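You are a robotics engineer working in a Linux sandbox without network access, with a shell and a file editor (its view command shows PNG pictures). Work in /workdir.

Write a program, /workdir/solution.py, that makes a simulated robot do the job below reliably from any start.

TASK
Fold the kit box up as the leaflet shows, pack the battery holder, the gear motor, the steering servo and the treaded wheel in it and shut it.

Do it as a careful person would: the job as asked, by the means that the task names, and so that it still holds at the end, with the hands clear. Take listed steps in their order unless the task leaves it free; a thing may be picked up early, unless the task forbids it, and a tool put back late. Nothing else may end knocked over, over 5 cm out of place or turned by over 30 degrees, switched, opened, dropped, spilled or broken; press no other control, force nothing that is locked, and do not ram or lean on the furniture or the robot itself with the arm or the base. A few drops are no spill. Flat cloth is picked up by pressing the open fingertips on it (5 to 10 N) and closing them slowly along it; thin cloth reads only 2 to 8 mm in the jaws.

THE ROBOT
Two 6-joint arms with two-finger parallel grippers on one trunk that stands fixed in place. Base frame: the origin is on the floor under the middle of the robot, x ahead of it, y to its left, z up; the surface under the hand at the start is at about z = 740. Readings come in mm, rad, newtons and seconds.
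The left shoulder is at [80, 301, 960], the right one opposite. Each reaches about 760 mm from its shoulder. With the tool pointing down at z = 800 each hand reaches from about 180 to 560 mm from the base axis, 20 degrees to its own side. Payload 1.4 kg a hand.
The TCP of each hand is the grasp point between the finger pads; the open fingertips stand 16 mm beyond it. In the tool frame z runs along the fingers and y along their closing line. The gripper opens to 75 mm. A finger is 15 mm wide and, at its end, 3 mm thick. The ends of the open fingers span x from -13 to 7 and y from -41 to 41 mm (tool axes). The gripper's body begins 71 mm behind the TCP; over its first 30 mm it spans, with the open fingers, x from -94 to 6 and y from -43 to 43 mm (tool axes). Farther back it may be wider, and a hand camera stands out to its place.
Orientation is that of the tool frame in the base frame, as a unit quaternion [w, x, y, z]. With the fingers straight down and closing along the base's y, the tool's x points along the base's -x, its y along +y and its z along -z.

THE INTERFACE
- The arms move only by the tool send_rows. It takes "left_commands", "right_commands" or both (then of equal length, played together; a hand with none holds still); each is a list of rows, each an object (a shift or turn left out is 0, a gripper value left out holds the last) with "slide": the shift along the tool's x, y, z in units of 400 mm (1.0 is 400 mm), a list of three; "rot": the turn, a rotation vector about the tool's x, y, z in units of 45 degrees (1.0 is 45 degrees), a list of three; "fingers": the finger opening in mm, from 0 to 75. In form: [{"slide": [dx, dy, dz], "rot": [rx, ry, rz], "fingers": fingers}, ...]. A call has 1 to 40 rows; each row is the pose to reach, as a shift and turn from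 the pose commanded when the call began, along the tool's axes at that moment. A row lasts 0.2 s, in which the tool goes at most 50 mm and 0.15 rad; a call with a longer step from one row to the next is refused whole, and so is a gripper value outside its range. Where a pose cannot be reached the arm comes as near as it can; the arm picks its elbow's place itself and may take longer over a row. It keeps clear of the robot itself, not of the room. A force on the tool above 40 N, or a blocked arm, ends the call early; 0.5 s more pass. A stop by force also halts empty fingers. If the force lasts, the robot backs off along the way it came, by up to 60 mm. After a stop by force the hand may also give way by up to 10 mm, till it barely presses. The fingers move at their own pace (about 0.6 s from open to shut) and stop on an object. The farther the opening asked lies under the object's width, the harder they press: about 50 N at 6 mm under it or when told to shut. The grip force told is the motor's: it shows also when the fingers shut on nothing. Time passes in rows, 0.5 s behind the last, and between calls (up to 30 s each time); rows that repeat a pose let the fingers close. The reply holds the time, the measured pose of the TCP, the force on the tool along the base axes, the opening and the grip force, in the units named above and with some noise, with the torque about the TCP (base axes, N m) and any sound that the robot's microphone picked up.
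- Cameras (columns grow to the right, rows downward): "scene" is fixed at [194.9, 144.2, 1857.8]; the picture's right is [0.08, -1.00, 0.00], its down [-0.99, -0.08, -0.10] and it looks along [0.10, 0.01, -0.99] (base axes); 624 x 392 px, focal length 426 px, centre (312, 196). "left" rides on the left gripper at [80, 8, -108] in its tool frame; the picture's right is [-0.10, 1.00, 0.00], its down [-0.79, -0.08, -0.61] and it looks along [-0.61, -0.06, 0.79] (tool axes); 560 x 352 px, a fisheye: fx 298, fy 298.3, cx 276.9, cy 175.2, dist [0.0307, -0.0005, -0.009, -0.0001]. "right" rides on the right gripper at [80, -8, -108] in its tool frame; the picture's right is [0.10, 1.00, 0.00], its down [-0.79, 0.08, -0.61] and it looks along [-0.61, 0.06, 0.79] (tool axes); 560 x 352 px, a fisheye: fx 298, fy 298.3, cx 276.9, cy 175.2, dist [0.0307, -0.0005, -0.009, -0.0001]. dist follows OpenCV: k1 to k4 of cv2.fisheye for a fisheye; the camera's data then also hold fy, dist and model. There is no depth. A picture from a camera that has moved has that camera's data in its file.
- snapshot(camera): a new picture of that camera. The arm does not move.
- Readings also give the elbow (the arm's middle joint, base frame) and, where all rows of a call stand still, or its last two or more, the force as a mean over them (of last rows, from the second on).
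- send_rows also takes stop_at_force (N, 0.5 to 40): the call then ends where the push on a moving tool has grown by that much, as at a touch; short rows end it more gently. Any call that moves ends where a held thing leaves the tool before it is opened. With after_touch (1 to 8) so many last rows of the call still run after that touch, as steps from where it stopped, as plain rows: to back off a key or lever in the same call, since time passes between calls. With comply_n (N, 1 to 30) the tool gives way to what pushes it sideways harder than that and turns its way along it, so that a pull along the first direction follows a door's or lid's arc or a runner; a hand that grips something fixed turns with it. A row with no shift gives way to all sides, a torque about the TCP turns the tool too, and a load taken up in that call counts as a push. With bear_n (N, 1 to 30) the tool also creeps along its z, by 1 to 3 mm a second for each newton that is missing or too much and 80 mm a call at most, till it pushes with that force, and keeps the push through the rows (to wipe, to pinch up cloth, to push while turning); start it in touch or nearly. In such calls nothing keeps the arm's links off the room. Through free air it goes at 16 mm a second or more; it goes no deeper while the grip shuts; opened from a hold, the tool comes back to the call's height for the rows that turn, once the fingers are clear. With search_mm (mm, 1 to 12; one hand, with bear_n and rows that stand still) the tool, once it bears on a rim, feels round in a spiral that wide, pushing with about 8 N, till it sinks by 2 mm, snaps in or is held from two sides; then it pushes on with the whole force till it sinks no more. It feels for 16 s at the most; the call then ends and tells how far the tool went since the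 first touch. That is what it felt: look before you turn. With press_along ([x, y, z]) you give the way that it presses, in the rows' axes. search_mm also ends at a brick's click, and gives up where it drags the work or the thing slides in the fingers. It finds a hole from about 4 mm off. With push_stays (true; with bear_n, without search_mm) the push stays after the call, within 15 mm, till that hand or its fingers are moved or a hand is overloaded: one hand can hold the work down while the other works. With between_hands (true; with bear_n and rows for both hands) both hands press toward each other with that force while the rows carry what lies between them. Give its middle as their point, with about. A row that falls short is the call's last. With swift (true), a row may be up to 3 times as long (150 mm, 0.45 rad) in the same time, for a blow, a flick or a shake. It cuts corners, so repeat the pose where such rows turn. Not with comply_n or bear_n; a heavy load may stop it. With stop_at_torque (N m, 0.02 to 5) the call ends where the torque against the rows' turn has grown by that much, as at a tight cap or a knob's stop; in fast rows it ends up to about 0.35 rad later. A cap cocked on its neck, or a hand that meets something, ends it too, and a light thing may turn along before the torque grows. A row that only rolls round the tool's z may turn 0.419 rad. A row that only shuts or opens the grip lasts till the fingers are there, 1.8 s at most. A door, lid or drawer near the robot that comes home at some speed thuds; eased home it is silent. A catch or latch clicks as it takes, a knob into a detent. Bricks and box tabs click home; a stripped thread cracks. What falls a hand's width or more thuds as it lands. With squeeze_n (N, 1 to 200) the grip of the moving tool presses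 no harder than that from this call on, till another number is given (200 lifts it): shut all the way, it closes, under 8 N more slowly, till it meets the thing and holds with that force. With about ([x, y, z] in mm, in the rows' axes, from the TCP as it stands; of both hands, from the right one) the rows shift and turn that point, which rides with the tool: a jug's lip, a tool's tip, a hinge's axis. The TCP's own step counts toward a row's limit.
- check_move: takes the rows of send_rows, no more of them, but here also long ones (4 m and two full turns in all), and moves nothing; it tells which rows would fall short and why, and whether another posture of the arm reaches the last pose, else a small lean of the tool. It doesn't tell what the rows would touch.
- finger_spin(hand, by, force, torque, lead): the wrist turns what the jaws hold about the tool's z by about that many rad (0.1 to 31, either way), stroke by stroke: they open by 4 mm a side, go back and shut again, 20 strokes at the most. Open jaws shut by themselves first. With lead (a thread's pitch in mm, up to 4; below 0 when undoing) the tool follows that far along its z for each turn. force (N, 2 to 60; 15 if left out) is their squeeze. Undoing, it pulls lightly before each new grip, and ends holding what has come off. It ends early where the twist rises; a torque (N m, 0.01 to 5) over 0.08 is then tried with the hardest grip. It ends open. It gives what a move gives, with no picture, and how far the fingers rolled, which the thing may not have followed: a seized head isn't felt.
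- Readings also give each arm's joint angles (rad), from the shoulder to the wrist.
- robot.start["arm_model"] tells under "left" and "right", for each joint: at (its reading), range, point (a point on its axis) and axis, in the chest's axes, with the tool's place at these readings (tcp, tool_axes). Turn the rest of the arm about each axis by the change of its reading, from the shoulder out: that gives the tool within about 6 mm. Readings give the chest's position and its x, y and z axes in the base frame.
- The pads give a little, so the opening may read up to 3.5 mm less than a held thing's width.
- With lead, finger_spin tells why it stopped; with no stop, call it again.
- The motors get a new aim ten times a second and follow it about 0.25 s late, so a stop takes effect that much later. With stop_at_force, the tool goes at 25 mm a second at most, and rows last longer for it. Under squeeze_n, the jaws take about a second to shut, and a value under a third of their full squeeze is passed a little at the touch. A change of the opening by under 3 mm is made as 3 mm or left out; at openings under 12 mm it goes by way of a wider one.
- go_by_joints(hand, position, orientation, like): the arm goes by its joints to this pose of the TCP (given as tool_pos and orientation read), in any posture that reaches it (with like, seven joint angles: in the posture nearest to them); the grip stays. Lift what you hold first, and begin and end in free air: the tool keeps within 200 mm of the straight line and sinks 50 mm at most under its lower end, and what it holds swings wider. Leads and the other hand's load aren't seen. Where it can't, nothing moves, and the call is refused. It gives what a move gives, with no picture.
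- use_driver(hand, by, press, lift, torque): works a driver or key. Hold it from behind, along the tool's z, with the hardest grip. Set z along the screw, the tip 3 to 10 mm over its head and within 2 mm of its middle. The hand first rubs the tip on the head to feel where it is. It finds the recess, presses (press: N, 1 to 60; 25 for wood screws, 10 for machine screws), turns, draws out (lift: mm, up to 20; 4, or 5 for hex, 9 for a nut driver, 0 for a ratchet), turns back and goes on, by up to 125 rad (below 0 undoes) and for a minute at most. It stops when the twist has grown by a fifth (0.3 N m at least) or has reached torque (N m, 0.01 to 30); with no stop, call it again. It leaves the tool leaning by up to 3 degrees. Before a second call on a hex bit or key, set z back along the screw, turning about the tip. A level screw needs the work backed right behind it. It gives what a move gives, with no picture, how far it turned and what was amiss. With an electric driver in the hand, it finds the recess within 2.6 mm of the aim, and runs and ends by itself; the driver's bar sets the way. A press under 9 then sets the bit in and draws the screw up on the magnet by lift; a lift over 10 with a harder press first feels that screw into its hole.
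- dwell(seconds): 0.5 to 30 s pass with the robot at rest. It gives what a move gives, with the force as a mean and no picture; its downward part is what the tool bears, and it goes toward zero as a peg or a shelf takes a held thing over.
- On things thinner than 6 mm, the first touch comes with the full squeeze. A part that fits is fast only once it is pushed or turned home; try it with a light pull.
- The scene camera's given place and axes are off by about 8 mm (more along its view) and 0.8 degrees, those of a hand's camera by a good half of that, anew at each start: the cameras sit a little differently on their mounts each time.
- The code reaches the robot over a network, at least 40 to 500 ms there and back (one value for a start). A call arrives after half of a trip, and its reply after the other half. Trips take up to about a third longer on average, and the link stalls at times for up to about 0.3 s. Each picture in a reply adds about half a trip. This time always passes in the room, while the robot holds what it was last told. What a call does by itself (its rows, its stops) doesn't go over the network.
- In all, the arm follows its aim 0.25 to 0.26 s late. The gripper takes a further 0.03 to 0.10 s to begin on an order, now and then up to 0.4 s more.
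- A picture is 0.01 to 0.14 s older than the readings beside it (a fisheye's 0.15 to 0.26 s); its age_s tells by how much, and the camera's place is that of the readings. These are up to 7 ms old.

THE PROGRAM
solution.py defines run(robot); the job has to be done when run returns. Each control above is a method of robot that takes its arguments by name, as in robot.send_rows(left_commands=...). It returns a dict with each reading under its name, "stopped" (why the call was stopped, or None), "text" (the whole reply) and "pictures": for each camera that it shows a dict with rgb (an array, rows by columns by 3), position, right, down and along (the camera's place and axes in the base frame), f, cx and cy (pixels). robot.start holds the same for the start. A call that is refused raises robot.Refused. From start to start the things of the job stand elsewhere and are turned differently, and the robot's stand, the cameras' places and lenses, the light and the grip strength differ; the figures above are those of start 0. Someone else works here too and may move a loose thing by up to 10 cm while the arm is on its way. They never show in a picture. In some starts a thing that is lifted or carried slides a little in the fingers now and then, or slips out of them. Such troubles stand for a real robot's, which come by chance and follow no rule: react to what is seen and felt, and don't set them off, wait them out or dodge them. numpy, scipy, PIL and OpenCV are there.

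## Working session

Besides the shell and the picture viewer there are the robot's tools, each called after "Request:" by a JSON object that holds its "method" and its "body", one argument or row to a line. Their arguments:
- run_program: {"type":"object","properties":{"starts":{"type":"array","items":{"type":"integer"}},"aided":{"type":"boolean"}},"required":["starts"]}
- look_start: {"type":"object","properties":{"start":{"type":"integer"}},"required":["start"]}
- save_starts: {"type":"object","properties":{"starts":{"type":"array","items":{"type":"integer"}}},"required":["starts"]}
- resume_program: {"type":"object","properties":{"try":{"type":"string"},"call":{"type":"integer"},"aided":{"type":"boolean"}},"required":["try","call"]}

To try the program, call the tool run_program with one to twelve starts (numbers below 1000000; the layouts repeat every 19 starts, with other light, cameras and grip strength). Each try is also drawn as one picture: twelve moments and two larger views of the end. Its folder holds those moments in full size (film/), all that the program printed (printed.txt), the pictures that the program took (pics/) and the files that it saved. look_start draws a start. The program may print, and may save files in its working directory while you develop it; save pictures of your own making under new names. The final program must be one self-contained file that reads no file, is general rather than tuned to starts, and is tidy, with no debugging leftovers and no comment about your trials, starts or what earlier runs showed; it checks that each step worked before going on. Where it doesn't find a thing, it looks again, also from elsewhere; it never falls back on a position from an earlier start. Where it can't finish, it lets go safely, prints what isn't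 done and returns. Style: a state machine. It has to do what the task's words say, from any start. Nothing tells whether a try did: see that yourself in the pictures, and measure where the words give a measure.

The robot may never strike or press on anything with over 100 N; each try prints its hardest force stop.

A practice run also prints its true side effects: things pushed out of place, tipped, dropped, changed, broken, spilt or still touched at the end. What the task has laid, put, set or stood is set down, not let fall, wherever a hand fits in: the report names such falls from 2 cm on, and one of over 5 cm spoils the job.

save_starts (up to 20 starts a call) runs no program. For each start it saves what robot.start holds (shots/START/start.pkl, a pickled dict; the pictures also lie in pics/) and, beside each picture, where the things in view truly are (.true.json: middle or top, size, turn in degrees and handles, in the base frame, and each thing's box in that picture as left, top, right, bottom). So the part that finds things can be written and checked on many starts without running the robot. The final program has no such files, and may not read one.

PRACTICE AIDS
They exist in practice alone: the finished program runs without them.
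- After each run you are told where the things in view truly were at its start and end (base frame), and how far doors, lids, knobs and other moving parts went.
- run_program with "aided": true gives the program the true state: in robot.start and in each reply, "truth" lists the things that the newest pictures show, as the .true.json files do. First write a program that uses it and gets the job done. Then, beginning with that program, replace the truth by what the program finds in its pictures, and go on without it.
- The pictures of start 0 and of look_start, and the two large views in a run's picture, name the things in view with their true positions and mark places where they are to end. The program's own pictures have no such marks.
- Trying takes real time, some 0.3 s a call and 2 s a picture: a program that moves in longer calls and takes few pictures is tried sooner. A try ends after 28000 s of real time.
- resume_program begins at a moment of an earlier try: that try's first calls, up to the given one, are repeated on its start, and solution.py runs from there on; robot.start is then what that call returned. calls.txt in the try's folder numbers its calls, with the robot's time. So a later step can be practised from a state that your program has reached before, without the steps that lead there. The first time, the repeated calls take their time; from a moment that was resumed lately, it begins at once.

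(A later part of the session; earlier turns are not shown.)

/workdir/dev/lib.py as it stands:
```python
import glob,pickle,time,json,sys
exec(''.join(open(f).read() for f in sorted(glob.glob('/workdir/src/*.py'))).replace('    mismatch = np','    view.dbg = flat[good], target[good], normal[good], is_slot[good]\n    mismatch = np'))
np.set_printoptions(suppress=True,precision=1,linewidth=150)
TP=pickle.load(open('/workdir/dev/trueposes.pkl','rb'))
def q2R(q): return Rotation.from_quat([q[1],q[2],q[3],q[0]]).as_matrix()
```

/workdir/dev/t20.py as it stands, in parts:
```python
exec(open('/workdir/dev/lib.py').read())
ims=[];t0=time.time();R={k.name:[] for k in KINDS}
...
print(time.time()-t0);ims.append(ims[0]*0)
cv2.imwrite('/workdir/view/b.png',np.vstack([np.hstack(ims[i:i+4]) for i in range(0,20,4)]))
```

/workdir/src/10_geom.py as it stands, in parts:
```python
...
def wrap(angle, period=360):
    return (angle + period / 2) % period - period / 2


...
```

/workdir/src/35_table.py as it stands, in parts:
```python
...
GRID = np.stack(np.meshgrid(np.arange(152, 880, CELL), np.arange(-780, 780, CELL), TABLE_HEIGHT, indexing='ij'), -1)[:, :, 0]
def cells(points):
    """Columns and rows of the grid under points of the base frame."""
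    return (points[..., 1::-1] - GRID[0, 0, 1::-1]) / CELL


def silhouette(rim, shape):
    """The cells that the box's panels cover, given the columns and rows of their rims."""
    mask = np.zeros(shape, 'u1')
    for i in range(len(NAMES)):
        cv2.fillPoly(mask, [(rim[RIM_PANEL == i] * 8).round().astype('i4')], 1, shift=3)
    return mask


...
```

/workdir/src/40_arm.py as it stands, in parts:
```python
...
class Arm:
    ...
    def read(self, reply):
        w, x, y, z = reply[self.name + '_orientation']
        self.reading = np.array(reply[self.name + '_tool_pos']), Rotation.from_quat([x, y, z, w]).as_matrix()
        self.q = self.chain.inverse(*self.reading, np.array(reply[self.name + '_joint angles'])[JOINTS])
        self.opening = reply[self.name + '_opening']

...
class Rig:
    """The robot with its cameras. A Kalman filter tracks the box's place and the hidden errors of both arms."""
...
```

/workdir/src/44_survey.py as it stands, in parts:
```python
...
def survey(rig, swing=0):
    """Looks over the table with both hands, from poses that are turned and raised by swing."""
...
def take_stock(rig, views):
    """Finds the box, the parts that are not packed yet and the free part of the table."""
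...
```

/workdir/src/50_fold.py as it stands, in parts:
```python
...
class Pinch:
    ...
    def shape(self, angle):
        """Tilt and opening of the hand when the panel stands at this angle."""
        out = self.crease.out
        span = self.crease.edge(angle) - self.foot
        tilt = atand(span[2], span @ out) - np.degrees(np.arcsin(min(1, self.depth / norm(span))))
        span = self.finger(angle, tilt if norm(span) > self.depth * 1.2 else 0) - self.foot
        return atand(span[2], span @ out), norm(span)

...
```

Request:
{"method": "run_program", "body": {
  "starts": [21,22,24,27,29,31,34,36,37],
  "aided": true
}}

```text
start 21: the program ran to its end; ended at 27 s after 18 calls; force stops 0; side effects: none; picture: runs/080_start21/film.png
truly, at the start (base frame, mm): kit box middle [323.0, -131.0, 741.0], turned -7.0 degrees; battery holder middle [563.0, -464.0, 749.0], turned 145.0 degrees; kit box inside top [323.0, -130.0, 743.0], turned -7.0 degrees; gear motor middle [315.0, 368.0, 749.0], turned 47.0 degrees; steering servo middle [460.0, 205.0, 749.0], turned 104.0 degrees; treaded wheel middle [378.0, -428.0, 749.0], turned 46.0 degrees; kit box front wall middle [310.0, -236.0, 741.0], turned to -0.0 degrees (shut 90.0, open 0.0); kit box wall top middle [307.0, -263.0, 741.0], turned to -0.0 degrees (shut 90.0, open 0.0); kit box inner wall middle [303.0, -290.0, 741.0], turned to 0.0 degrees (shut 90.0, open 0.0); kit box left front ear middle [200.0, -225.0, 741.0], turned to -0.0 degrees (shut 90.0, open 0.0); kit box right front ear middle [420.0, -251.0, 741.0], turned to -0.0 degrees (shut 90.0, open 0.0); kit box left side middle [213.0, -118.0, 741.0], turned to 0.0 degrees (shut 90.0, open 0.0); kit box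 right side middle [433.0, -145.0, 741.0], turned to 0.0 degrees (shut 90.0, open 0.0); kit box lid flap middle [359.0, 169.0, 741.0], turned to 0.0 degrees (shut 90.0, open 0.0); kit box back wall middle [335.0, -26.0, 741.0], turned to -0.0 degrees (shut 90.0, open 0.0); kit box left back ear middle [226.0, -13.0, 741.0], turned to 0.0 degrees (shut 90.0, open 0.0)
truly, at the end (base frame, mm): kit box middle [323.0, -131.0, 741.0], turned -7.0 degrees; battery holder middle [563.0, -464.0, 749.0], turned 145.0 degrees; kit box inside top [323.0, -130.0, 743.0], turned -7.0 degrees; gear motor middle [315.0, 368.0, 749.0], turned 47.0 degrees; steering servo middle [460.0, 205.0, 749.0], turned 104.0 degrees; treaded wheel middle [378.0, -428.0, 749.0], turned 46.0 degrees; kit box inner wall middle [303.0, -290.0, 741.0], turned to 0.0 degrees (shut 90.0, open 0.0); kit box wall top middle [307.0, -263.0, 741.0], turned to -0.0 degrees (shut 90.0, open 0.0); kit box front wall middle [310.0, -236.0, 741.0], turned to -0.0 degrees (shut 90.0, open 0.0); kit box left front ear middle [200.0, -225.0, 741.0], turned to -0.0 degrees (shut 90.0, open 0.0); kit box right front ear middle [420.0, -251.0, 741.0], turned to -0.0 degrees (shut 90.0, open 0.0); kit box lid flap middle [359.0, 169.0, 741.0], turned to 0.0 degrees (shut 90.0, open 0.0); kit box left side middle [213.0, -118.0, 741.0], turned to 0.0 degrees (shut 90.0, open 0.0); kit box left lid wing middle [248.0, 89.0, 741.0], turned to 0.0 degrees (shut 90.0, open 0.0); kit box right side middle [433.0, -145.0, 741.0], turned to 0.0 degrees (shut 90.0, open 0.0); kit box lid middle [348.0, 74.0, 741.0], turned to 0.0 degrees (shut 90.0, open 0.0)
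truly, parts that move: kit box front wall turns from 90 (shut) to 0 (open) degrees: -0 at the start, -0 to -0 on the way, -0 at the end; kit box wall top turns from 90 (shut) to 0 (open) degrees: -0 at the start, -0 to -0 on the way, -0 at the end; kit box inner wall turns from 90 (shut) to 0 (open) degrees: 0 at the start, 0 to 0 on the way, 0 at the end; kit box left front ear turns from 90 (shut) to 0 (open) degrees: -0 at the start, -0 to -0 on the way, -0 at the end; kit box right front ear turns from 90 (shut) to 0 (open) degrees: -0 at the start, -0 to -0 on the way, -0 at the end; kit box left side turns from 90 (shut) to 0 (open) degrees: 0 at the start, 0 to 0 on the way, 0 at the end; kit box right side turns from 90 (shut) to 0 (open) degrees: 0 at the start, 0 to 0 on the way, 0 at the end; kit box lid flap turns from 90 (shut) to 0 (open) degrees: 0 at the start, 0 to 0 on the way, 0 at the end

start 22: the program ran to its end; ended at 31 s after 18 calls; force stops 0; side effects: none; picture: runs/080_start22/film.png
truly, at the start (base frame, mm): kit box middle [357.0, -132.0, 741.0], turned -9.0 degrees; battery holder middle [438.0, -417.0, 749.0], turned 53.0 degrees; kit box inside top [357.0, -130.0, 743.0], turned -9.0 degrees; gear motor middle [441.0, 262.0, 749.0], turned -70.0 degrees; steering servo middle [284.0, 199.0, 749.0], turned -140.0 degrees; treaded wheel middle [612.0, -343.0, 749.0], turned 178.0 degrees; kit box inner wall middle [332.0, -290.0, 741.0], turned to 0.0 degrees (shut 90.0, open 0.0); kit box left back ear middle [265.0, -11.0, 741.0], turned to 0.0 degrees (shut 90.0, open 0.0); kit box wall top middle [336.0, -263.0, 741.0], turned to -0.0 degrees (shut 90.0, open 0.0); kit box left lid wing middle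 [291.0, 91.0, 741.0], turned to 0.0 degrees (shut 90.0, open 0.0); kit box front wall middle [340.0, -236.0, 741.0], turned to -0.0 degrees (shut 90.0, open 0.0); kit box back wall middle [374.0, -27.0, 741.0], turned to -0.0 degrees (shut 90.0, open 0.0); kit box lid middle [390.0, 72.0, 741.0], turned to 0.0 degrees (shut 90.0, open 0.0); kit box left front ear middle [231.0, -220.0, 741.0], turned to -0.0 degrees (shut 90.0, open 0.0); kit box right front ear middle [449.0, -255.0, 741.0], turned to -0.0 degrees (shut 90.0, open 0.0); kit box left side middle [248.0, -114.0, 741.0], turned to 0.0 degrees (shut 90.0, open 0.0)
truly, at the end (base frame, mm): kit box middle [357.0, -132.0, 741.0], turned -9.0 degrees; battery holder middle [438.0, -417.0, 749.0], turned 53.0 degrees; kit box inside top [357.0, -130.0, 743.0], turned -9.0 degrees; gear motor middle [441.0, 262.0, 749.0], turned -70.0 degrees; steering servo middle [284.0, 199.0, 749.0], turned -140.0 degrees; treaded wheel middle [612.0, -343.0, 749.0], turned 178.0 degrees; kit box inner wall middle [332.0, -290.0, 741.0], turned to 0.0 degrees (shut 90.0, open 0.0); kit box wall top middle [336.0, -263.0, 741.0], turned to -0.0 degrees (shut 90.0, open 0.0); kit box left front ear middle [231.0, -220.0, 741.0], turned to -0.0 degrees (shut 90.0, open 0.0); kit box front wall middle [340.0, -236.0, 741.0], turned to -0.0 degrees (shut 90.0, open 0.0); kit box left side middle [248.0, -114.0, 741.0], turned to 0.0 degrees (shut 90.0, open 0.0); kit box right front ear middle [449.0, -255.0, 741.0], turned to -0.0 degrees (shut 90.0, open 0.0); kit box lid flap middle [405.0, 167.0, 741.0], turned to 0.0 degrees (shut 90.0, open 0.0); kit box left lid wing middle [291.0, 91.0, 741.0], turned to 0.0 degrees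 (shut 90.0, open 0.0); kit box right side middle [466.0, -149.0, 741.0], turned to 0.0 degrees (shut 90.0, open 0.0); kit box lid middle [390.0, 72.0, 741.0], turned to 0.0 degrees (shut 90.0, open 0.0)
truly, parts that move: kit box inner wall turns from 90 (shut) to 0 (open) degrees: 0 at the start, 0 to 0 on the way, 0 at the end; kit box left back ear turns from 90 (shut) to 0 (open) degrees: 0 at the start, 0 to 0 on the way, 0 at the end; kit box wall top turns from 90 (shut) to 0 (open) degrees: -0 at the start, -0 to -0 on the way, -0 at the end; kit box left lid wing turns from 90 (shut) to 0 (open) degrees: 0 at the start, 0 to 0 on the way, 0 at the end; kit box front wall turns from 90 (shut) to 0 (open) degrees: -0 at the start, -0 to -0 on the way, -0 at the end; kit box back wall turns from 90 (shut) to 0 (open) degrees: -0 at the start, -0 to -0 on the way, -0 at the end; kit box lid turns from 90 (shut) to 0 (open) degrees: 0 at the start, 0 to 0 on the way, 0 at the end; kit box left front ear turns from 90 (shut) to 0 (open) degrees: -0 at the start, -0 to -0 on the way, -0 at the end

start 24: the program ran to its end; ended at 30 s after 18 calls; force stops 0; side effects: none; picture: runs/080_start24/film.png
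truly, at the start (base frame, mm): kit box middle [409.0, -2.0, 742.0], turned -179.0 degrees; battery holder middle [398.0, -366.0, 749.0], turned 170.0 degrees; kit box inside top [409.0, -4.0, 743.0], turned -179.0 degrees; gear motor middle [461.0, 406.0, 749.0], turned -178.0 degrees; steering servo middle [490.0, 295.0, 749.0], turned -8.0 degrees; treaded wheel middle [624.0, -322.0, 749.0], turned 85.0 degrees; kit box right front ear middle [297.0, 104.0, 742.0], turned to 0.0 degrees (shut 90.0, open 0.0); kit box right lid wing middle [311.0, -213.0, 741.0], turned to 0.0 degrees (shut 90.0, open 0.0); kit box lid middle [411.0, -208.0, 741.0], turned to 0.1 degrees (shut 90.0, open 0.0); kit box right back ear middle [299.0, -109.0, 742.0], turned to -0.0 degrees (shut 90.0, open 0.0); kit box wall top middle [407.0, 131.0, 742.0], turned to 0.0 degrees (shut 90.0, open 0.0); kit box back wall middle [410.0, -108.0, 742.0], turned to -0.1 degrees (shut 90.0, open 0.0); kit box front wall middle [407.0, 104.0, 742.0], turned to 0.0 degrees (shut 90.0, open 0.0); kit box inner wall middle [407.0, 158.0, 742.0], turned to 0.0 degrees (shut 90.0, open 0.0); kit box right side middle [298.0, -4.0, 742.0], turned to -0.0 degrees (shut 90.0, open 0.0); kit box lid flap middle [412.0, -304.0, 741.0], turned to -0.0 degrees (shut 90.0, open 0.0)
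truly, at the end (base frame, mm): kit box middle [409.0, -2.0, 742.0], turned -179.0 degrees; battery holder middle [398.0, -366.0, 749.0], turned 170.0 degrees; kit box inside top [409.0, -4.0, 743.0], turned -179.0 degrees; gear motor middle [461.0, 406.0, 749.0], turned -178.0 degrees; steering servo middle [490.0, 295.0, 749.0], turned -8.0 degrees; treaded wheel middle [624.0, -322.0, 749.0], turned 85.0 degrees; kit box right lid wing middle [311.0, -213.0, 741.0], turned to 0.0 degrees (shut 90.0, open 0.0); kit box lid flap middle [412.0, -304.0, 741.0], turned to -0.0 degrees (shut 90.0, open 0.0); kit box lid middle [411.0, -208.0, 741.0], turned to 0.1 degrees (shut 90.0, open 0.0); kit box right back ear middle [299.0, -109.0, 742.0], turned to -0.0 degrees (shut 90.0, open 0.0); kit box right front ear middle [297.0, 104.0, 742.0], turned to 0.0 degrees (shut 90.0, open 0.0); kit box inner wall middle [407.0, 158.0, 742.0], turned to 0.0 degrees (shut 90.0, open 0.0); kit box wall top middle [407.0, 131.0, 742.0], turned to 0.0 degrees (shut 90.0, open 0.0); kit box back wall middle [410.0, -108.0, 742.0], turned to -0.1 degrees (shut 90.0, open 0.0); kit box front wall middle [407.0, 104.0, 742.0], turned to 0.0 degrees (shut 90.0, open 0.0); kit box left lid wing middle [512.0, -210.0, 741.0], turned to 0.0 degrees (shut 90.0, open 0.0)
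truly, parts that move: kit box right front ear turns from 90 (shut) to 0 (open) degrees: 0 at the start, 0 to 0 on the way, 0 at the end; kit box right lid wing turns from 90 (shut) to 0 (open) degrees: 0 at the start, 0 to 0 on the way, 0 at the end; kit box lid turns from 90 (shut) to 0 (open) degrees: 0.1 at the start, 0.1 to 0.1 on the way, 0.1 at the end; kit box right back ear turns from 90 (shut) to 0 (open) degrees: -0 at the start, -0 to -0 on the way, -0 at the end; kit box wall top turns from 90 (shut) to 0 (open) degrees: 0 at the start, 0 to 0 on the way, 0 at the end; kit box back wall turns from 90 (shut) to 0 (open) degrees: -0.1 at the start, -0.1 to -0.1 on the way, -0.1 at the end; kit box front wall turns from 90 (shut) to 0 (open) degrees: 0 at the start, 0 to 0 on the way, 0 at the end; kit box inner wall turns from 90 (shut) to 0 (open) degrees: 0 at the start, 0 to 0 on the way, 0 at the end

start 27: the program ran to its end; ended at 23 s after 18 calls; force stops 0; side effects: none; picture: runs/080_start27/film.png
truly, at the start (base frame, mm): kit box middle [416.0, -180.0, 741.0], turned -10.0 degrees; battery holder middle [605.0, -352.0, 749.0], turned -123.0 degrees; kit box inside top [416.0, -178.0, 743.0], turned -10.0 degrees; gear motor middle [567.0, 303.0, 749.0], turned 147.0 degrees; steering servo middle [572.0, 213.0, 749.0], turned 2.0 degrees; treaded wheel middle [482.0, -431.0, 749.0], turned 70.0 degrees; kit box inner wall middle [389.0, -338.0, 741.0], turned to 0.0 degrees (shut 90.0, open 0.0); kit box wall top middle [394.0, -311.0, 741.0], turned to -0.0 degrees (shut 90.0, open 0.0); kit box left front ear middle [289.0, -268.0, 741.0], turned to -0.0 degrees (shut 90.0, open 0.0); kit box front wall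 middle [398.0, -284.0, 741.0], turned to -0.0 degrees (shut 90.0, open 0.0); kit box lid flap middle [466.0, 118.0, 741.0], turned to 0.0 degrees (shut 90.0, open 0.0); kit box right front ear middle [507.0, -304.0, 741.0], turned to -0.0 degrees (shut 90.0, open 0.0); kit box left lid wing middle [351.0, 43.0, 741.0], turned to 0.0 degrees (shut 90.0, open 0.0)
truly, at the end (base frame, mm): kit box middle [416.0, -180.0, 741.0], turned -10.0 degrees; battery holder middle [605.0, -352.0, 749.0], turned -123.0 degrees; kit box inside top [416.0, -178.0, 743.0], turned -10.0 degrees; gear motor middle [567.0, 303.0, 749.0], turned 147.0 degrees; steering servo middle [572.0, 213.0, 749.0], turned 2.0 degrees; treaded wheel middle [482.0, -431.0, 749.0], turned 70.0 degrees; kit box left front ear middle [289.0, -268.0, 741.0], turned to -0.0 degrees (shut 90.0, open 0.0); kit box inner wall middle [389.0, -338.0, 741.0], turned to 0.0 degrees (shut 90.0, open 0.0); kit box wall top middle [394.0, -311.0, 741.0], turned to -0.0 degrees (shut 90.0, open 0.0); kit box front wall middle [398.0, -284.0, 741.0], turned to -0.0 degrees (shut 90.0, open 0.0); kit box left side middle [307.0, -162.0, 741.0], turned to 0.0 degrees (shut 90.0, open 0.0); kit box right front ear middle [507.0, -304.0, 741.0], turned to -0.0 degrees (shut 90.0, open 0.0); kit box left back ear middle [324.0, -58.0, 741.0], turned to 0.0 degrees (shut 90.0, open 0.0); kit box left lid wing middle [351.0, 43.0, 741.0], turned to 0.0 degrees (shut 90.0, open 0.0); kit box lid flap middle [466.0, 118.0, 741.0], turned to 0.0 degrees (shut 90.0, open 0.0); kit box right side middle [525.0, -198.0, 741.0], turned to 0.0 degrees (shut 90.0, open 0.0)
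truly, parts that move: kit box inner wall turns from 90 (shut) to 0 (open) degrees: 0 at the start, 0 to 0 on the way, 0 at the end; kit box wall top turns from 90 (shut) to 0 (open) degrees: -0 at the start, -0 to -0 on the way, -0 at the end; kit box left front ear turns from 90 (shut) to 0 (open) degrees: -0 at the start, -0 to -0 on the way, -0 at the end; kit box front wall turns from 90 (shut) to 0 (open) degrees: -0 at the start, -0 to -0 on the way, -0 at the end; kit box lid flap turns from 90 (shut) to 0 (open) degrees: 0 at the start, 0 to 0 on the way, 0 at the end; kit box right front ear turns from 90 (shut) to 0 (open) degrees: -0 at the start, -0 to -0 on the way, -0 at the end; kit box left lid wing turns from 90 (shut) to 0 (open) degrees: 0 at the start, 0 to 0 on the way, 0 at the end; kit box lid turns from 90 (shut) to 0 (open) degrees: 0 at the start, 0 to 0 on the way, 0 at the end

start 29: the program ran to its end; ended at 28 s after 18 calls; force stops 0; side effects: none; picture: runs/080_start29/film.png
truly, at the start (base frame, mm): kit box middle [446.0, 37.0, 741.0], turned -24.0 degrees; battery holder middle [640.0, -201.0, 749.0], turned 88.0 degrees; kit box inside top [446.0, 39.0, 743.0], turned -24.0 degrees; gear motor middle [403.0, 413.0, 749.0], turned 2.0 degrees; steering servo middle [606.0, 405.0, 749.0], turned -2.0 degrees; treaded wheel middle [363.0, -279.0, 749.0], turned 70.0 degrees; kit box left back ear middle [387.0, 178.0, 741.0], turned to 0.0 degrees (shut 90.0, open 0.0); kit box inner wall middle [381.0, -109.0, 741.0], turned to 0.0 degrees (shut 90.0, open 0.0); kit box wall top middle [392.0, -85.0, 741.0], turned to -0.0 degrees (shut 90.0, open 0.0); kit box left front ear middle [301.0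, -17.0, 741.0], turned to -0.0 degrees (shut 90.0, open 0.0); kit box front wall middle [403.0, -60.0, 741.0], turned to -0.0 degrees (shut 90.0, open 0.0); kit box left side middle [344.0, 82.0, 741.0], turned to 0.0 degrees (shut 90.0, open 0.0); kit box left lid wing middle [438.0, 269.0, 741.0], turned to 0.0 degrees (shut 90.0, open 0.0); kit box back wall middle [488.0, 134.0, 741.0], turned to -0.0 degrees (shut 90.0, open 0.0); kit box right front ear middle [503.0, -106.0, 741.0], turned to -0.0 degrees (shut 90.0, open 0.0); kit box lid middle [529.0, 226.0, 741.0], turned to 0.0 degrees (shut 90.0, open 0.0)
truly, at the end (base frame, mm): kit box middle [446.0, 37.0, 741.0], turned -24.0 degrees; battery holder middle [640.0, -201.0, 749.0], turned 88.0 degrees; kit box inside top [446.0, 39.0, 743.0], turned -24.0 degrees; gear motor middle [403.0, 413.0, 749.0], turned 2.0 degrees; steering servo middle [606.0, 405.0, 749.0], turned -2.0 degrees; treaded wheel middle [363.0, -279.0, 749.0], turned 70.0 degrees; kit box left lid wing middle [438.0, 269.0, 741.0], turned to 0.0 degrees (shut 90.0, open 0.0); kit box left back ear middle [387.0, 178.0, 741.0], turned to 0.0 degrees (shut 90.0, open 0.0); kit box inner wall middle [381.0, -109.0, 741.0], turned to 0.0 degrees (shut 90.0, open 0.0); kit box left side middle [344.0, 82.0, 741.0], turned to 0.0 degrees (shut 90.0, open 0.0); kit box wall top middle [392.0, -85.0, 741.0], turned to -0.0 degrees (shut 90.0, open 0.0); kit box lid middle [529.0, 226.0, 741.0], turned to 0.0 degrees (shut 90.0, open 0.0); kit box front wall middle [403.0, -60.0, 741.0], turned to -0.0 degrees (shut 90.0, open 0.0); kit box back wall middle [488.0, 134.0, 741.0], turned to -0.0 degrees (shut 90.0, open 0.0); kit box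 left front ear middle [301.0, -17.0, 741.0], turned to -0.0 degrees (shut 90.0, open 0.0); kit box lid flap middle [568.0, 313.0, 741.0], turned to 0.0 degrees (shut 90.0, open 0.0)
truly, parts that move: kit box left back ear turns from 90 (shut) to 0 (open) degrees: 0 at the start, 0 to 0 on the way, 0 at the end; kit box inner wall turns from 90 (shut) to 0 (open) degrees: 0 at the start, 0 to 0 on the way, 0 at the end; kit box wall top turns from 90 (shut) to 0 (open) degrees: -0 at the start, -0 to -0 on the way, -0 at the end; kit box left front ear turns from 90 (shut) to 0 (open) degrees: -0 at the start, -0 to -0 on the way, -0 at the end; kit box front wall turns from 90 (shut) to 0 (open) degrees: -0 at the start, -0 to -0 on the way, -0 at the end; kit box left side turns from 90 (shut) to 0 (open) degrees: 0 at the start, 0 to 0 on the way, 0 at the end; kit box left lid wing turns from 90 (shut) to 0 (open) degrees: 0 at the start, 0 to 0 on the way, 0 at the end; kit box back wall turns from 90 (shut) to 0 (open) degrees: -0 at the start, -0 to -0 on the way, -0 at the end

start 31: the program ran to its end; ended at 27 s after 18 calls; force stops 0; side effects: none; picture: runs/080_start31/film.png
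truly, at the start (base frame, mm): kit box middle [337.0, -42.0, 741.0], turned 18.0 degrees; battery holder middle [459.0, -412.0, 749.0], turned 19.0 degrees; kit box inside top [336.0, -41.0, 743.0], turned 18.0 degrees; gear motor middle [417.0, 288.0, 749.0], turned 4.0 degrees; steering servo middle [457.0, 182.0, 749.0], turned 153.0 degrees; treaded wheel middle [284.0, -417.0, 749.0], turned 36.0 degrees; kit box back wall middle [304.0, 58.0, 741.0], turned to -0.0 degrees (shut 90.0, open 0.0); kit box lid middle [273.0, 154.0, 741.0], turned to -0.0 degrees (shut 90.0, open 0.0); kit box right back ear middle [409.0, 92.0, 741.0], turned to 0.0 degrees (shut 90.0, open 0.0); kit box right lid wing middle [368.0, 188.0, 741.0], turned to 0.0 degrees (shut 90.0, open 0.0); kit box left back ear middle [199.0, 24.0, 741.0], turned to 0.0 degrees (shut 90.0, open 0.0); kit box left lid wing middle [176.0, 126.0, 741.0], turned to 0.0 degrees (shut 90.0, open 0.0); kit box left front ear middle [265.0, -179.0, 741.0], turned to -0.0 degrees (shut 90.0, open 0.0); kit box inner wall middle [386.0, -194.0, 741.0], turned to 0.0 degrees (shut 90.0, open 0.0); kit box lid flap middle [243.0, 245.0, 741.0], turned to 0.0 degrees (shut 90.0, open 0.0); kit box wall top middle [378.0, -169.0, 741.0], turned to -0.0 degrees (shut 90.0, open 0.0)
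truly, at the end (base frame, mm): kit box middle [337.0, -42.0, 741.0], turned 18.0 degrees; battery holder middle [459.0, -412.0, 749.0], turned 19.0 degrees; kit box inside top [336.0, -41.0, 743.0], turned 18.0 degrees; gear motor middle [417.0, 288.0, 749.0], turned 4.0 degrees; steering servo middle [457.0, 182.0, 749.0], turned 153.0 degrees; treaded wheel middle [284.0, -417.0, 749.0], turned 36.0 degrees; kit box lid flap middle [243.0, 245.0, 741.0], turned to 0.0 degrees (shut 90.0, open 0.0); kit box left front ear middle [265.0, -179.0, 741.0], turned to -0.0 degrees (shut 90.0, open 0.0); kit box lid middle [273.0, 154.0, 741.0], turned to -0.0 degrees (shut 90.0, open 0.0); kit box right lid wing middle [368.0, 188.0, 741.0], turned to 0.0 degrees (shut 90.0, open 0.0); kit box inner wall middle [386.0, -194.0, 741.0], turned to 0.0 degrees (shut 90.0, open 0.0); kit box wall top middle [378.0, -169.0, 741.0], turned to -0.0 degrees (shut 90.0, open 0.0); kit box left lid wing middle [176.0, 126.0, 741.0], turned to 0.0 degrees (shut 90.0, open 0.0); kit box front wall middle [370.0, -143.0, 741.0], turned to -0.0 degrees (shut 90.0, open 0.0); kit box left side middle [232.0, -76.0, 741.0], turned to 0.0 degrees (shut 90.0, open 0.0); kit box back wall middle [304.0, 58.0, 741.0], turned to -0.0 degrees (shut 90.0, open 0.0)
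truly, parts that move: kit box back wall turns from 90 (shut) to 0 (open) degrees: -0 at the start, -0 to -0 on the way, -0 at the end; kit box lid turns from 90 (shut) to 0 (open) degrees: -0 at the start, -0 to -0 on the way, -0 at the end; kit box right back ear turns from 90 (shut) to 0 (open) degrees: 0 at the start, 0 to 0 on the way, 0 at the end; kit box right lid wing turns from 90 (shut) to 0 (open) degrees: 0 at the start, 0 to 0 on the way, 0 at the end; kit box left back ear turns from 90 (shut) to 0 (open) degrees: 0 at the start, 0 to 0 on the way, 0 at the end; kit box left lid wing turns from 90 (shut) to 0 (open) degrees: 0 at the start, 0 to 0 on the way, 0 at the end; kit box left front ear turns from 90 (shut) to 0 (open) degrees: -0 at the start, -0 to -0 on the way, -0 at the end; kit box inner wall turns from 90 (shut) to 0 (open) degrees: 0 at the start, 0 to 0 on the way, 0 at the end

start 34: the program ran to its end; ended at 24 s after 18 calls; force stops 0; side effects: none; picture: runs/080_start34/film.png
truly, at the start (base frame, mm): kit box middle [433.0, -92.0, 741.0], turned 1.0 degrees; battery holder middle [367.0, -353.0, 749.0], turned 80.0 degrees; kit box inside top [433.0, -90.0, 743.0], turned 1.0 degrees; gear motor middle [383.0, 347.0, 749.0], turned 145.0 degrees; steering servo middle [647.0, 94.0, 749.0], turned 30.0 degrees; treaded wheel middle [714.0, -365.0, 749.0], turned 68.0 degrees; kit box left back ear middle [321.0, 12.0, 741.0], turned to 0.0 degrees (shut 90.0, open 0.0); kit box left front ear middle [324.0, -201.0, 741.0], turned to -0.0 degrees (shut 90.0, open 0.0); kit box left lid wing middle [329.0, 116.0, 741.0], turned to 0.0 degrees (shut 90.0, open 0.0); kit box wall top middle [435.0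, -225.0, 741.0], turned to -0.0 degrees (shut 90.0, open 0.0); kit box inner wall middle [436.0, -252.0, 741.0], turned to 0.0 degrees (shut 90.0, open 0.0); kit box front wall middle [435.0, -197.0, 741.0], turned to -0.0 degrees (shut 90.0, open 0.0); kit box left side middle [322.0, -94.0, 741.0], turned to 0.0 degrees (shut 90.0, open 0.0); kit box back wall middle [431.0, 14.0, 741.0], turned to -0.0 degrees (shut 90.0, open 0.0); kit box lid middle [429.0, 115.0, 741.0], turned to 0.0 degrees (shut 90.0, open 0.0); kit box lid flap middle [428.0, 210.0, 741.0], turned to 0.0 degrees (shut 90.0, open 0.0)
truly, at the end (base frame, mm): kit box middle [433.0, -92.0, 741.0], turned 1.0 degrees; battery holder middle [367.0, -353.0, 749.0], turned 80.0 degrees; kit box inside top [433.0, -90.0, 743.0], turned 1.0 degrees; gear motor middle [383.0, 347.0, 749.0], turned 145.0 degrees; steering servo middle [647.0, 94.0, 749.0], turned 30.0 degrees; treaded wheel middle [714.0, -365.0, 749.0], turned 68.0 degrees; kit box left front ear middle [324.0, -201.0, 741.0], turned to -0.0 degrees (shut 90.0, open 0.0); kit box inner wall middle [436.0, -252.0, 741.0], turned to 0.0 degrees (shut 90.0, open 0.0); kit box lid flap middle [428.0, 210.0, 741.0], turned to 0.0 degrees (shut 90.0, open 0.0); kit box wall top middle [435.0, -225.0, 741.0], turned to -0.0 degrees (shut 90.0, open 0.0); kit box left lid wing middle [329.0, 116.0, 741.0], turned to 0.0 degrees (shut 90.0, open 0.0); kit box front wall middle [435.0, -197.0, 741.0], turned to -0.0 degrees (shut 90.0, open 0.0); kit box left side middle [322.0, -94.0, 741.0], turned to 0.0 degrees (shut 90.0, open 0.0); kit box lid middle [429.0, 115.0, 741.0], turned to 0.0 degrees (shut 90.0, open 0.0); kit box left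 back ear middle [321.0, 12.0, 741.0], turned to 0.0 degrees (shut 90.0, open 0.0); kit box right front ear middle [545.0, -197.0, 741.0], turned to -0.0 degrees (shut 90.0, open 0.0)
truly, parts that move: kit box left back ear turns from 90 (shut) to 0 (open) degrees: 0 at the start, 0 to 0 on the way, 0 at the end; kit box left front ear turns from 90 (shut) to 0 (open) degrees: -0 at the start, -0 to -0 on the way, -0 at the end; kit box left lid wing turns from 90 (shut) to 0 (open) degrees: 0 at the start, 0 to 0 on the way, 0 at the end; kit box wall top turns from 90 (shut) to 0 (open) degrees: -0 at the start, -0 to -0 on the way, -0 at the end; kit box inner wall turns from 90 (shut) to 0 (open) degrees: 0 at the start, 0 to 0 on the way, 0 at the end; kit box front wall turns from 90 (shut) to 0 (open) degrees: -0 at the start, -0 to -0 on the way, -0 at the end; kit box left side turns from 90 (shut) to 0 (open) degrees: 0 at the start, 0 to 0 on the way, 0 at the end; kit box back wall turns from 90 (shut) to 0 (open) degrees: -0 at the start, -0 to -0 on the way, -0 at the end

start 36: the program ran to its end; ended at 24 s after 18 calls; force stops 0; side effects: none; picture: runs/080_start36/film.png
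truly, at the start (base frame, mm): kit box middle [401.0, 50.0, 741.0], turned -3.0 degrees; battery holder middle [462.0, -311.0, 749.0], turned 110.0 degrees; kit box inside top [401.0, 52.0, 743.0], turned -3.0 degrees; gear motor middle [498.0, 188.0, 752.0], turned 62.0 degrees; steering servo middle [234.0, 377.0, 749.0], turned -71.0 degrees; treaded wheel middle [510.0, -88.0, 752.0], turned 166.0 degrees; kit box back wall middle [407.0, 155.0, 741.0], turned to -0.0 degrees (shut 90.0, open 0.0); kit box left back ear middle [296.0, 161.0, 741.0], turned to 0.0 degrees (shut 90.0, open 0.0); kit box inner wall middle [392.0, -110.0, 742.0], turned to -0.0 degrees (shut 90.0, open 0.0); kit box left front ear middle [284.0, -51.0, 742.0], turned to -0.0 degrees (shut 90.0, open 0.0); kit box wall top middle [393.0, -83.0, 742.0], turned to -0.0 degrees (shut 90.0, open 0.0); kit box lid middle [412.0, 256.0, 741.0], turned to 0.0 degrees (shut 90.0, open 0.0); kit box left lid wing middle [312.0, 265.0, 741.0], turned to 0.0 degrees (shut 90.0, open 0.0); kit box front wall middle [395.0, -56.0, 742.0], turned to -0.0 degrees (shut 90.0, open 0.0); kit box left side middle [290.0, 56.0, 741.0], turned to 0.0 degrees (shut 90.0, open 0.0); kit box right back ear middle [517.0, 149.0, 741.0], turned to 0.0 degrees (shut 90.0, open 0.0)
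truly, at the end (base frame, mm): kit box middle [401.0, 50.0, 741.0], turned -3.0 degrees; battery holder middle [462.0, -311.0, 749.0], turned 110.0 degrees; kit box inside top [401.0, 52.0, 743.0], turned -3.0 degrees; gear motor middle [498.0, 188.0, 752.0], turned 62.0 degrees; steering servo middle [234.0, 377.0, 749.0], turned -71.0 degrees; treaded wheel middle [510.0, -88.0, 752.0], turned 166.0 degrees; kit box left lid wing middle [312.0, 265.0, 741.0], turned to 0.0 degrees (shut 90.0, open 0.0); kit box left back ear middle [296.0, 161.0, 741.0], turned to 0.0 degrees (shut 90.0, open 0.0); kit box lid flap middle [418.0, 352.0, 741.0], turned to -0.0 degrees (shut 90.0, open 0.0); kit box lid middle [412.0, 256.0, 741.0], turned to 0.0 degrees (shut 90.0, open 0.0); kit box back wall middle [407.0, 155.0, 741.0], turned to -0.0 degrees (shut 90.0, open 0.0); kit box inner wall middle [392.0, -110.0, 742.0], turned to -0.0 degrees (shut 90.0, open 0.0); kit box left side middle [290.0, 56.0, 741.0], turned to 0.0 degrees (shut 90.0, open 0.0); kit box right lid wing middle [513.0, 253.0, 741.0], turned to 0.0 degrees (shut 90.0, open 0.0); kit box left front ear middle [284.0, -51.0, 742.0], turned to -0.0 degrees (shut 90.0, open 0.0); kit box wall top middle [393.0, -83.0, 742.0], turned to -0.0 degrees (shut 90.0, open 0.0)
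truly, parts that move: kit box back wall turns from 90 (shut) to 0 (open) degrees: -0 at the start, -0 to -0 on the way, -0 at the end; kit box left back ear turns from 90 (shut) to 0 (open) degrees: 0 at the start, 0 to 0 on the way, 0 at the end; kit box inner wall turns from 90 (shut) to 0 (open) degrees: -0 at the start, -0 to -0 on the way, -0 at the end; kit box left front ear turns from 90 (shut) to 0 (open) degrees: -0 at the start, -0 to -0 on the way, -0 at the end; kit box wall top turns from 90 (shut) to 0 (open) degrees: -0 at the start, -0 to -0 on the way, -0 at the end; kit box lid turns from 90 (shut) to 0 (open) degrees: 0 at the start, 0 to 0 on the way, 0 at the end; kit box left lid wing turns from 90 (shut) to 0 (open) degrees: 0 at the start, 0 to 0 on the way, 0 at the end; kit box front wall turns from 90 (shut) to 0 (open) degrees: -0 at the start, -0 to -0 on the way, -0 at the end

start 37: the program ran to its end; ended at 25 s after 18 calls; force stops 0; side effects: none; picture: runs/080_start37/film.png
truly, at the start (base frame, mm): kit box middle [513.0, 57.0, 741.0], turned 15.0 degrees; battery holder middle [694.0, -358.0, 749.0], turned 42.0 degrees; kit box inside top [513.0, 58.0, 743.0], turned 15.0 degrees; gear motor middle [471.0, 306.0, 752.0], turned 48.0 degrees; steering servo middle [614.0, 319.0, 749.0], turned 90.0 degrees; treaded wheel middle [297.0, -175.0, 749.0], turned 145.0 degrees; kit box left front ear middle [435.0, -76.0, 741.0], turned to -0.0 degrees (shut 90.0, open 0.0); kit box left side middle [406.0, 28.0, 741.0], turned to -0.0 degrees (shut 90.0, open 0.0); kit box front wall middle [541.0, -45.0, 741.0], turned to -0.0 degrees (shut 90.0, open 0.0); kit box wall top middle [548.0,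 -72.0, 741.0], turned to 0.0 degrees (shut 90.0, open 0.0); kit box inner wall middle [555.0, -98.0, 741.0], turned to 0.0 degrees (shut 90.0, open 0.0); kit box left back ear middle [379.0, 129.0, 741.0], turned to 0.0 degrees (shut 90.0, open 0.0); kit box lid flap middle [434.0, 348.0, 741.0], turned to 0.0 degrees (shut 90.0, open 0.0); kit box left lid wing middle [362.0, 232.0, 741.0], turned to 0.0 degrees (shut 90.0, open 0.0); kit box back wall middle [486.0, 159.0, 741.0], turned to -0.0 degrees (shut 90.0, open 0.0); kit box lid middle [459.0, 256.0, 741.0], turned to 0.0 degrees (shut 90.0, open 0.0)
truly, at the end (base frame, mm): kit box middle [513.0, 57.0, 741.0], turned 15.0 degrees; battery holder middle [694.0, -358.0, 749.0], turned 42.0 degrees; kit box inside top [513.0, 58.0, 743.0], turned 15.0 degrees; gear motor middle [471.0, 306.0, 752.0], turned 48.0 degrees; steering servo middle [614.0, 319.0, 749.0], turned 90.0 degrees; treaded wheel middle [297.0, -175.0, 749.0], turned 145.0 degrees; kit box left lid wing middle [362.0, 232.0, 741.0], turned to 0.0 degrees (shut 90.0, open 0.0); kit box lid flap middle [434.0, 348.0, 741.0], turned to 0.0 degrees (shut 90.0, open 0.0); kit box lid middle [459.0, 256.0, 741.0], turned to 0.0 degrees (shut 90.0, open 0.0); kit box left back ear middle [379.0, 129.0, 741.0], turned to 0.0 degrees (shut 90.0, open 0.0); kit box back wall middle [486.0, 159.0, 741.0], turned to -0.0 degrees (shut 90.0, open 0.0); kit box left front ear middle [435.0, -76.0, 741.0], turned to -0.0 degrees (shut 90.0, open 0.0); kit box right lid wing middle [555.0, 285.0, 741.0], turned to 0.0 degrees (shut 90.0, open 0.0); kit box left side middle [406.0, 28.0, 741.0], turned to -0.0 degrees (shut 90.0, open 0.0); kit box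 right back ear middle [592.0, 187.0, 741.0], turned to 0.0 degrees (shut 90.0, open 0.0); kit box inner wall middle [555.0, -98.0, 741.0], turned to 0.0 degrees (shut 90.0, open 0.0)
truly, parts that move: kit box left front ear turns from 90 (shut) to 0 (open) degrees: -0 at the start, -0 to -0 on the way, -0 at the end; kit box left side turns from 90 (shut) to 0 (open) degrees: -0 at the start, -0 to -0 on the way, -0 at the end; kit box front wall turns from 90 (shut) to 0 (open) degrees: -0 at the start, -0 to -0 on the way, -0 at the end; kit box wall top turns from 90 (shut) to 0 (open) degrees: 0 at the start, 0 to 0 on the way, 0 at the end; kit box inner wall turns from 90 (shut) to 0 (open) degrees: 0 at the start, 0 to 0 on the way, 0 at the end; kit box left back ear turns from 90 (shut) to 0 (open) degrees: 0 at the start, 0 to 0 on the way, 0 at the end; kit box lid flap turns from 90 (shut) to 0 (open) degrees: 0 at the start, 0 to 0 on the way, 0 at the end; kit box left lid wing turns from 90 (shut) to 0 (open) degrees: 0 at the start, 0 to 0 on the way, 0 at the end
```

```bash
cd /workdir
cat >> dev/lib.py <<'E'
DEV={}
def checkpoint(*a): pass
class Upk(pickle.Unpickler):
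    def persistent_load(s, i): return None if i == 'robot' else globals()[i]
def ints(v): return ','.join('%.0f' % x for x in np.ravel(v))
E
cat > dev/t22.py <<'E'
exec(open('/workdir/dev/lib.py').read())
ims=[];_l=Rig.learn
def learn(rig,v,*g):
    try: return _l(rig,v,*g)
    finally: f=rig.seen[1];o.append('%s%d/%.0f/%.0f'%(v.arm.name[0],f.agreeing,f.share*100,f.mismatch/1000))
Rig.learn=learn
for f in sorted(glob.glob('/workdir/runs/080*/survey.pkl')):
    rig,views,T=Upk(open(f,'rb')).load();o=[];t0=time.time()
    take_stock(rig,views)
    print(int(f.split('start')[1][:2])%19,'%.0fs'%(time.time()-t0),*o,'| box',ints(wrap(rig.box.place-T['box'][[0,1,3]])),*['%s %s/%.0f'%(n.split()[1],ints([*(p.at[:2]-T[n.split()[1]][:2]),wrap(p.yaw-T[n.split()[1]][3],180)]),p.score*100) for n,p in rig.parts.items()])
    im=np.dstack([(rig.table.maps[1]>0)*90,(rig.table.maps[0]>0)*130,silhouette(cells(rig.box.rim),GRID.shape[:2])*200]).astype('u1')
    for p in rig.parts.values(): cv2.circle(im,tuple(cells(p.at).astype(int).tolist()),5,(255,255,255),-1)
    ims.append(np.pad(im[::-1,::-1],((1,1),(1,1),(0,0)),constant_values=255))
    rig.seen=None;pickle.dump((rig,T),open(f.replace('survey','stock'),'wb'))
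cv2.imwrite('/workdir/view/b.png',np.vstack([np.hstack(ims[i:i+3]) for i in range(0,9,3)]))
E
python3 dev/t22.py
```

```text
2 5s l294/100/3 r255/100/5 r194/100/5 l163/100/4 l162/100/4 r192/100/7 | box -1,3,0 holder -2,7,2/90 motor -5,4,2/89 servo 1,2,-0/63 wheel 1,6,-1/105
3 5s l285/100/6 r224/100/5 r254/100/6 l183/100/7 r202/100/8 l181/100/5 r112/100/6 | box -5,-8,-0 holder -8,-5,-2/96 motor -0,-13,-4/92 servo -6,-9,-1/62 wheel -10,-7,-87/95
5 5s r245/100/4 l253/100/5 r227/100/6 r257/100/3 l266/100/2 l170/100/4 r135/100/5 l93/100/4 | box -4,1,-1 holder -4,4,4/89 motor -1,-1,4/75 servo -1,-9,4/62 wheel -6,2,42/99
8 5s l275/100/5 r297/100/3 r261/100/3 r237/100/4 l267/100/2 r160/100/5 l170/100/4 | box -3,-2,1 holder -7,0,6/90 motor -4,-8,8/74 servo -2,-9,4/55 wheel -3,2,-64/103
10 6s l260/100/5 r239/100/3 l237/96/2 r193/95/4 r225/95/3 l227/97/3 l191/100/5 r107/100/4 | box -5,1,-0 holder -9,-2,4/89 motor -2,-4,-6/92 servo -3,-2,7/62 wheel -6,2,6/106
12 5s r292/93/5 l225/99/5 r142/100/7 l174/99/4 r163/100/6 l179/100/7 | box -1,1,1 holder 1,5,-3/96 motor -10,-3,-2/93 servo -2,2,3/62 wheel 3,4,-70/103
15 5s l262/100/4 r246/100/4 l250/100/2 r222/100/3 r256/100/2 l188/100/3 r130/100/5 l112/100/4 | box -2,-3,0 holder -2,-2,-3/101 motor -1,-2,3/88 servo -0,-0,0/61 wheel -12,0,-45/99
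17 5s l248/96/4 r237/90/6 r248/95/3 l277/98/4 l167/87/5 r161/91/4 l124/92/4 | box -5,9,1 holder -1,10,0/99 motor -3,11,2/94 servo -11,6,1/64 wheel 2,15,-37/100
18 5s r304/99/3 l258/100/5 l290/100/4 l176/100/4 l232/100/2 r166/100/6 r207/99/4 r151/100/4 | box -1,6,0 holder -4,9,-2/88 motor 3,7,1/90 servo 2,6,0/59 wheel -3,8,36/106
```

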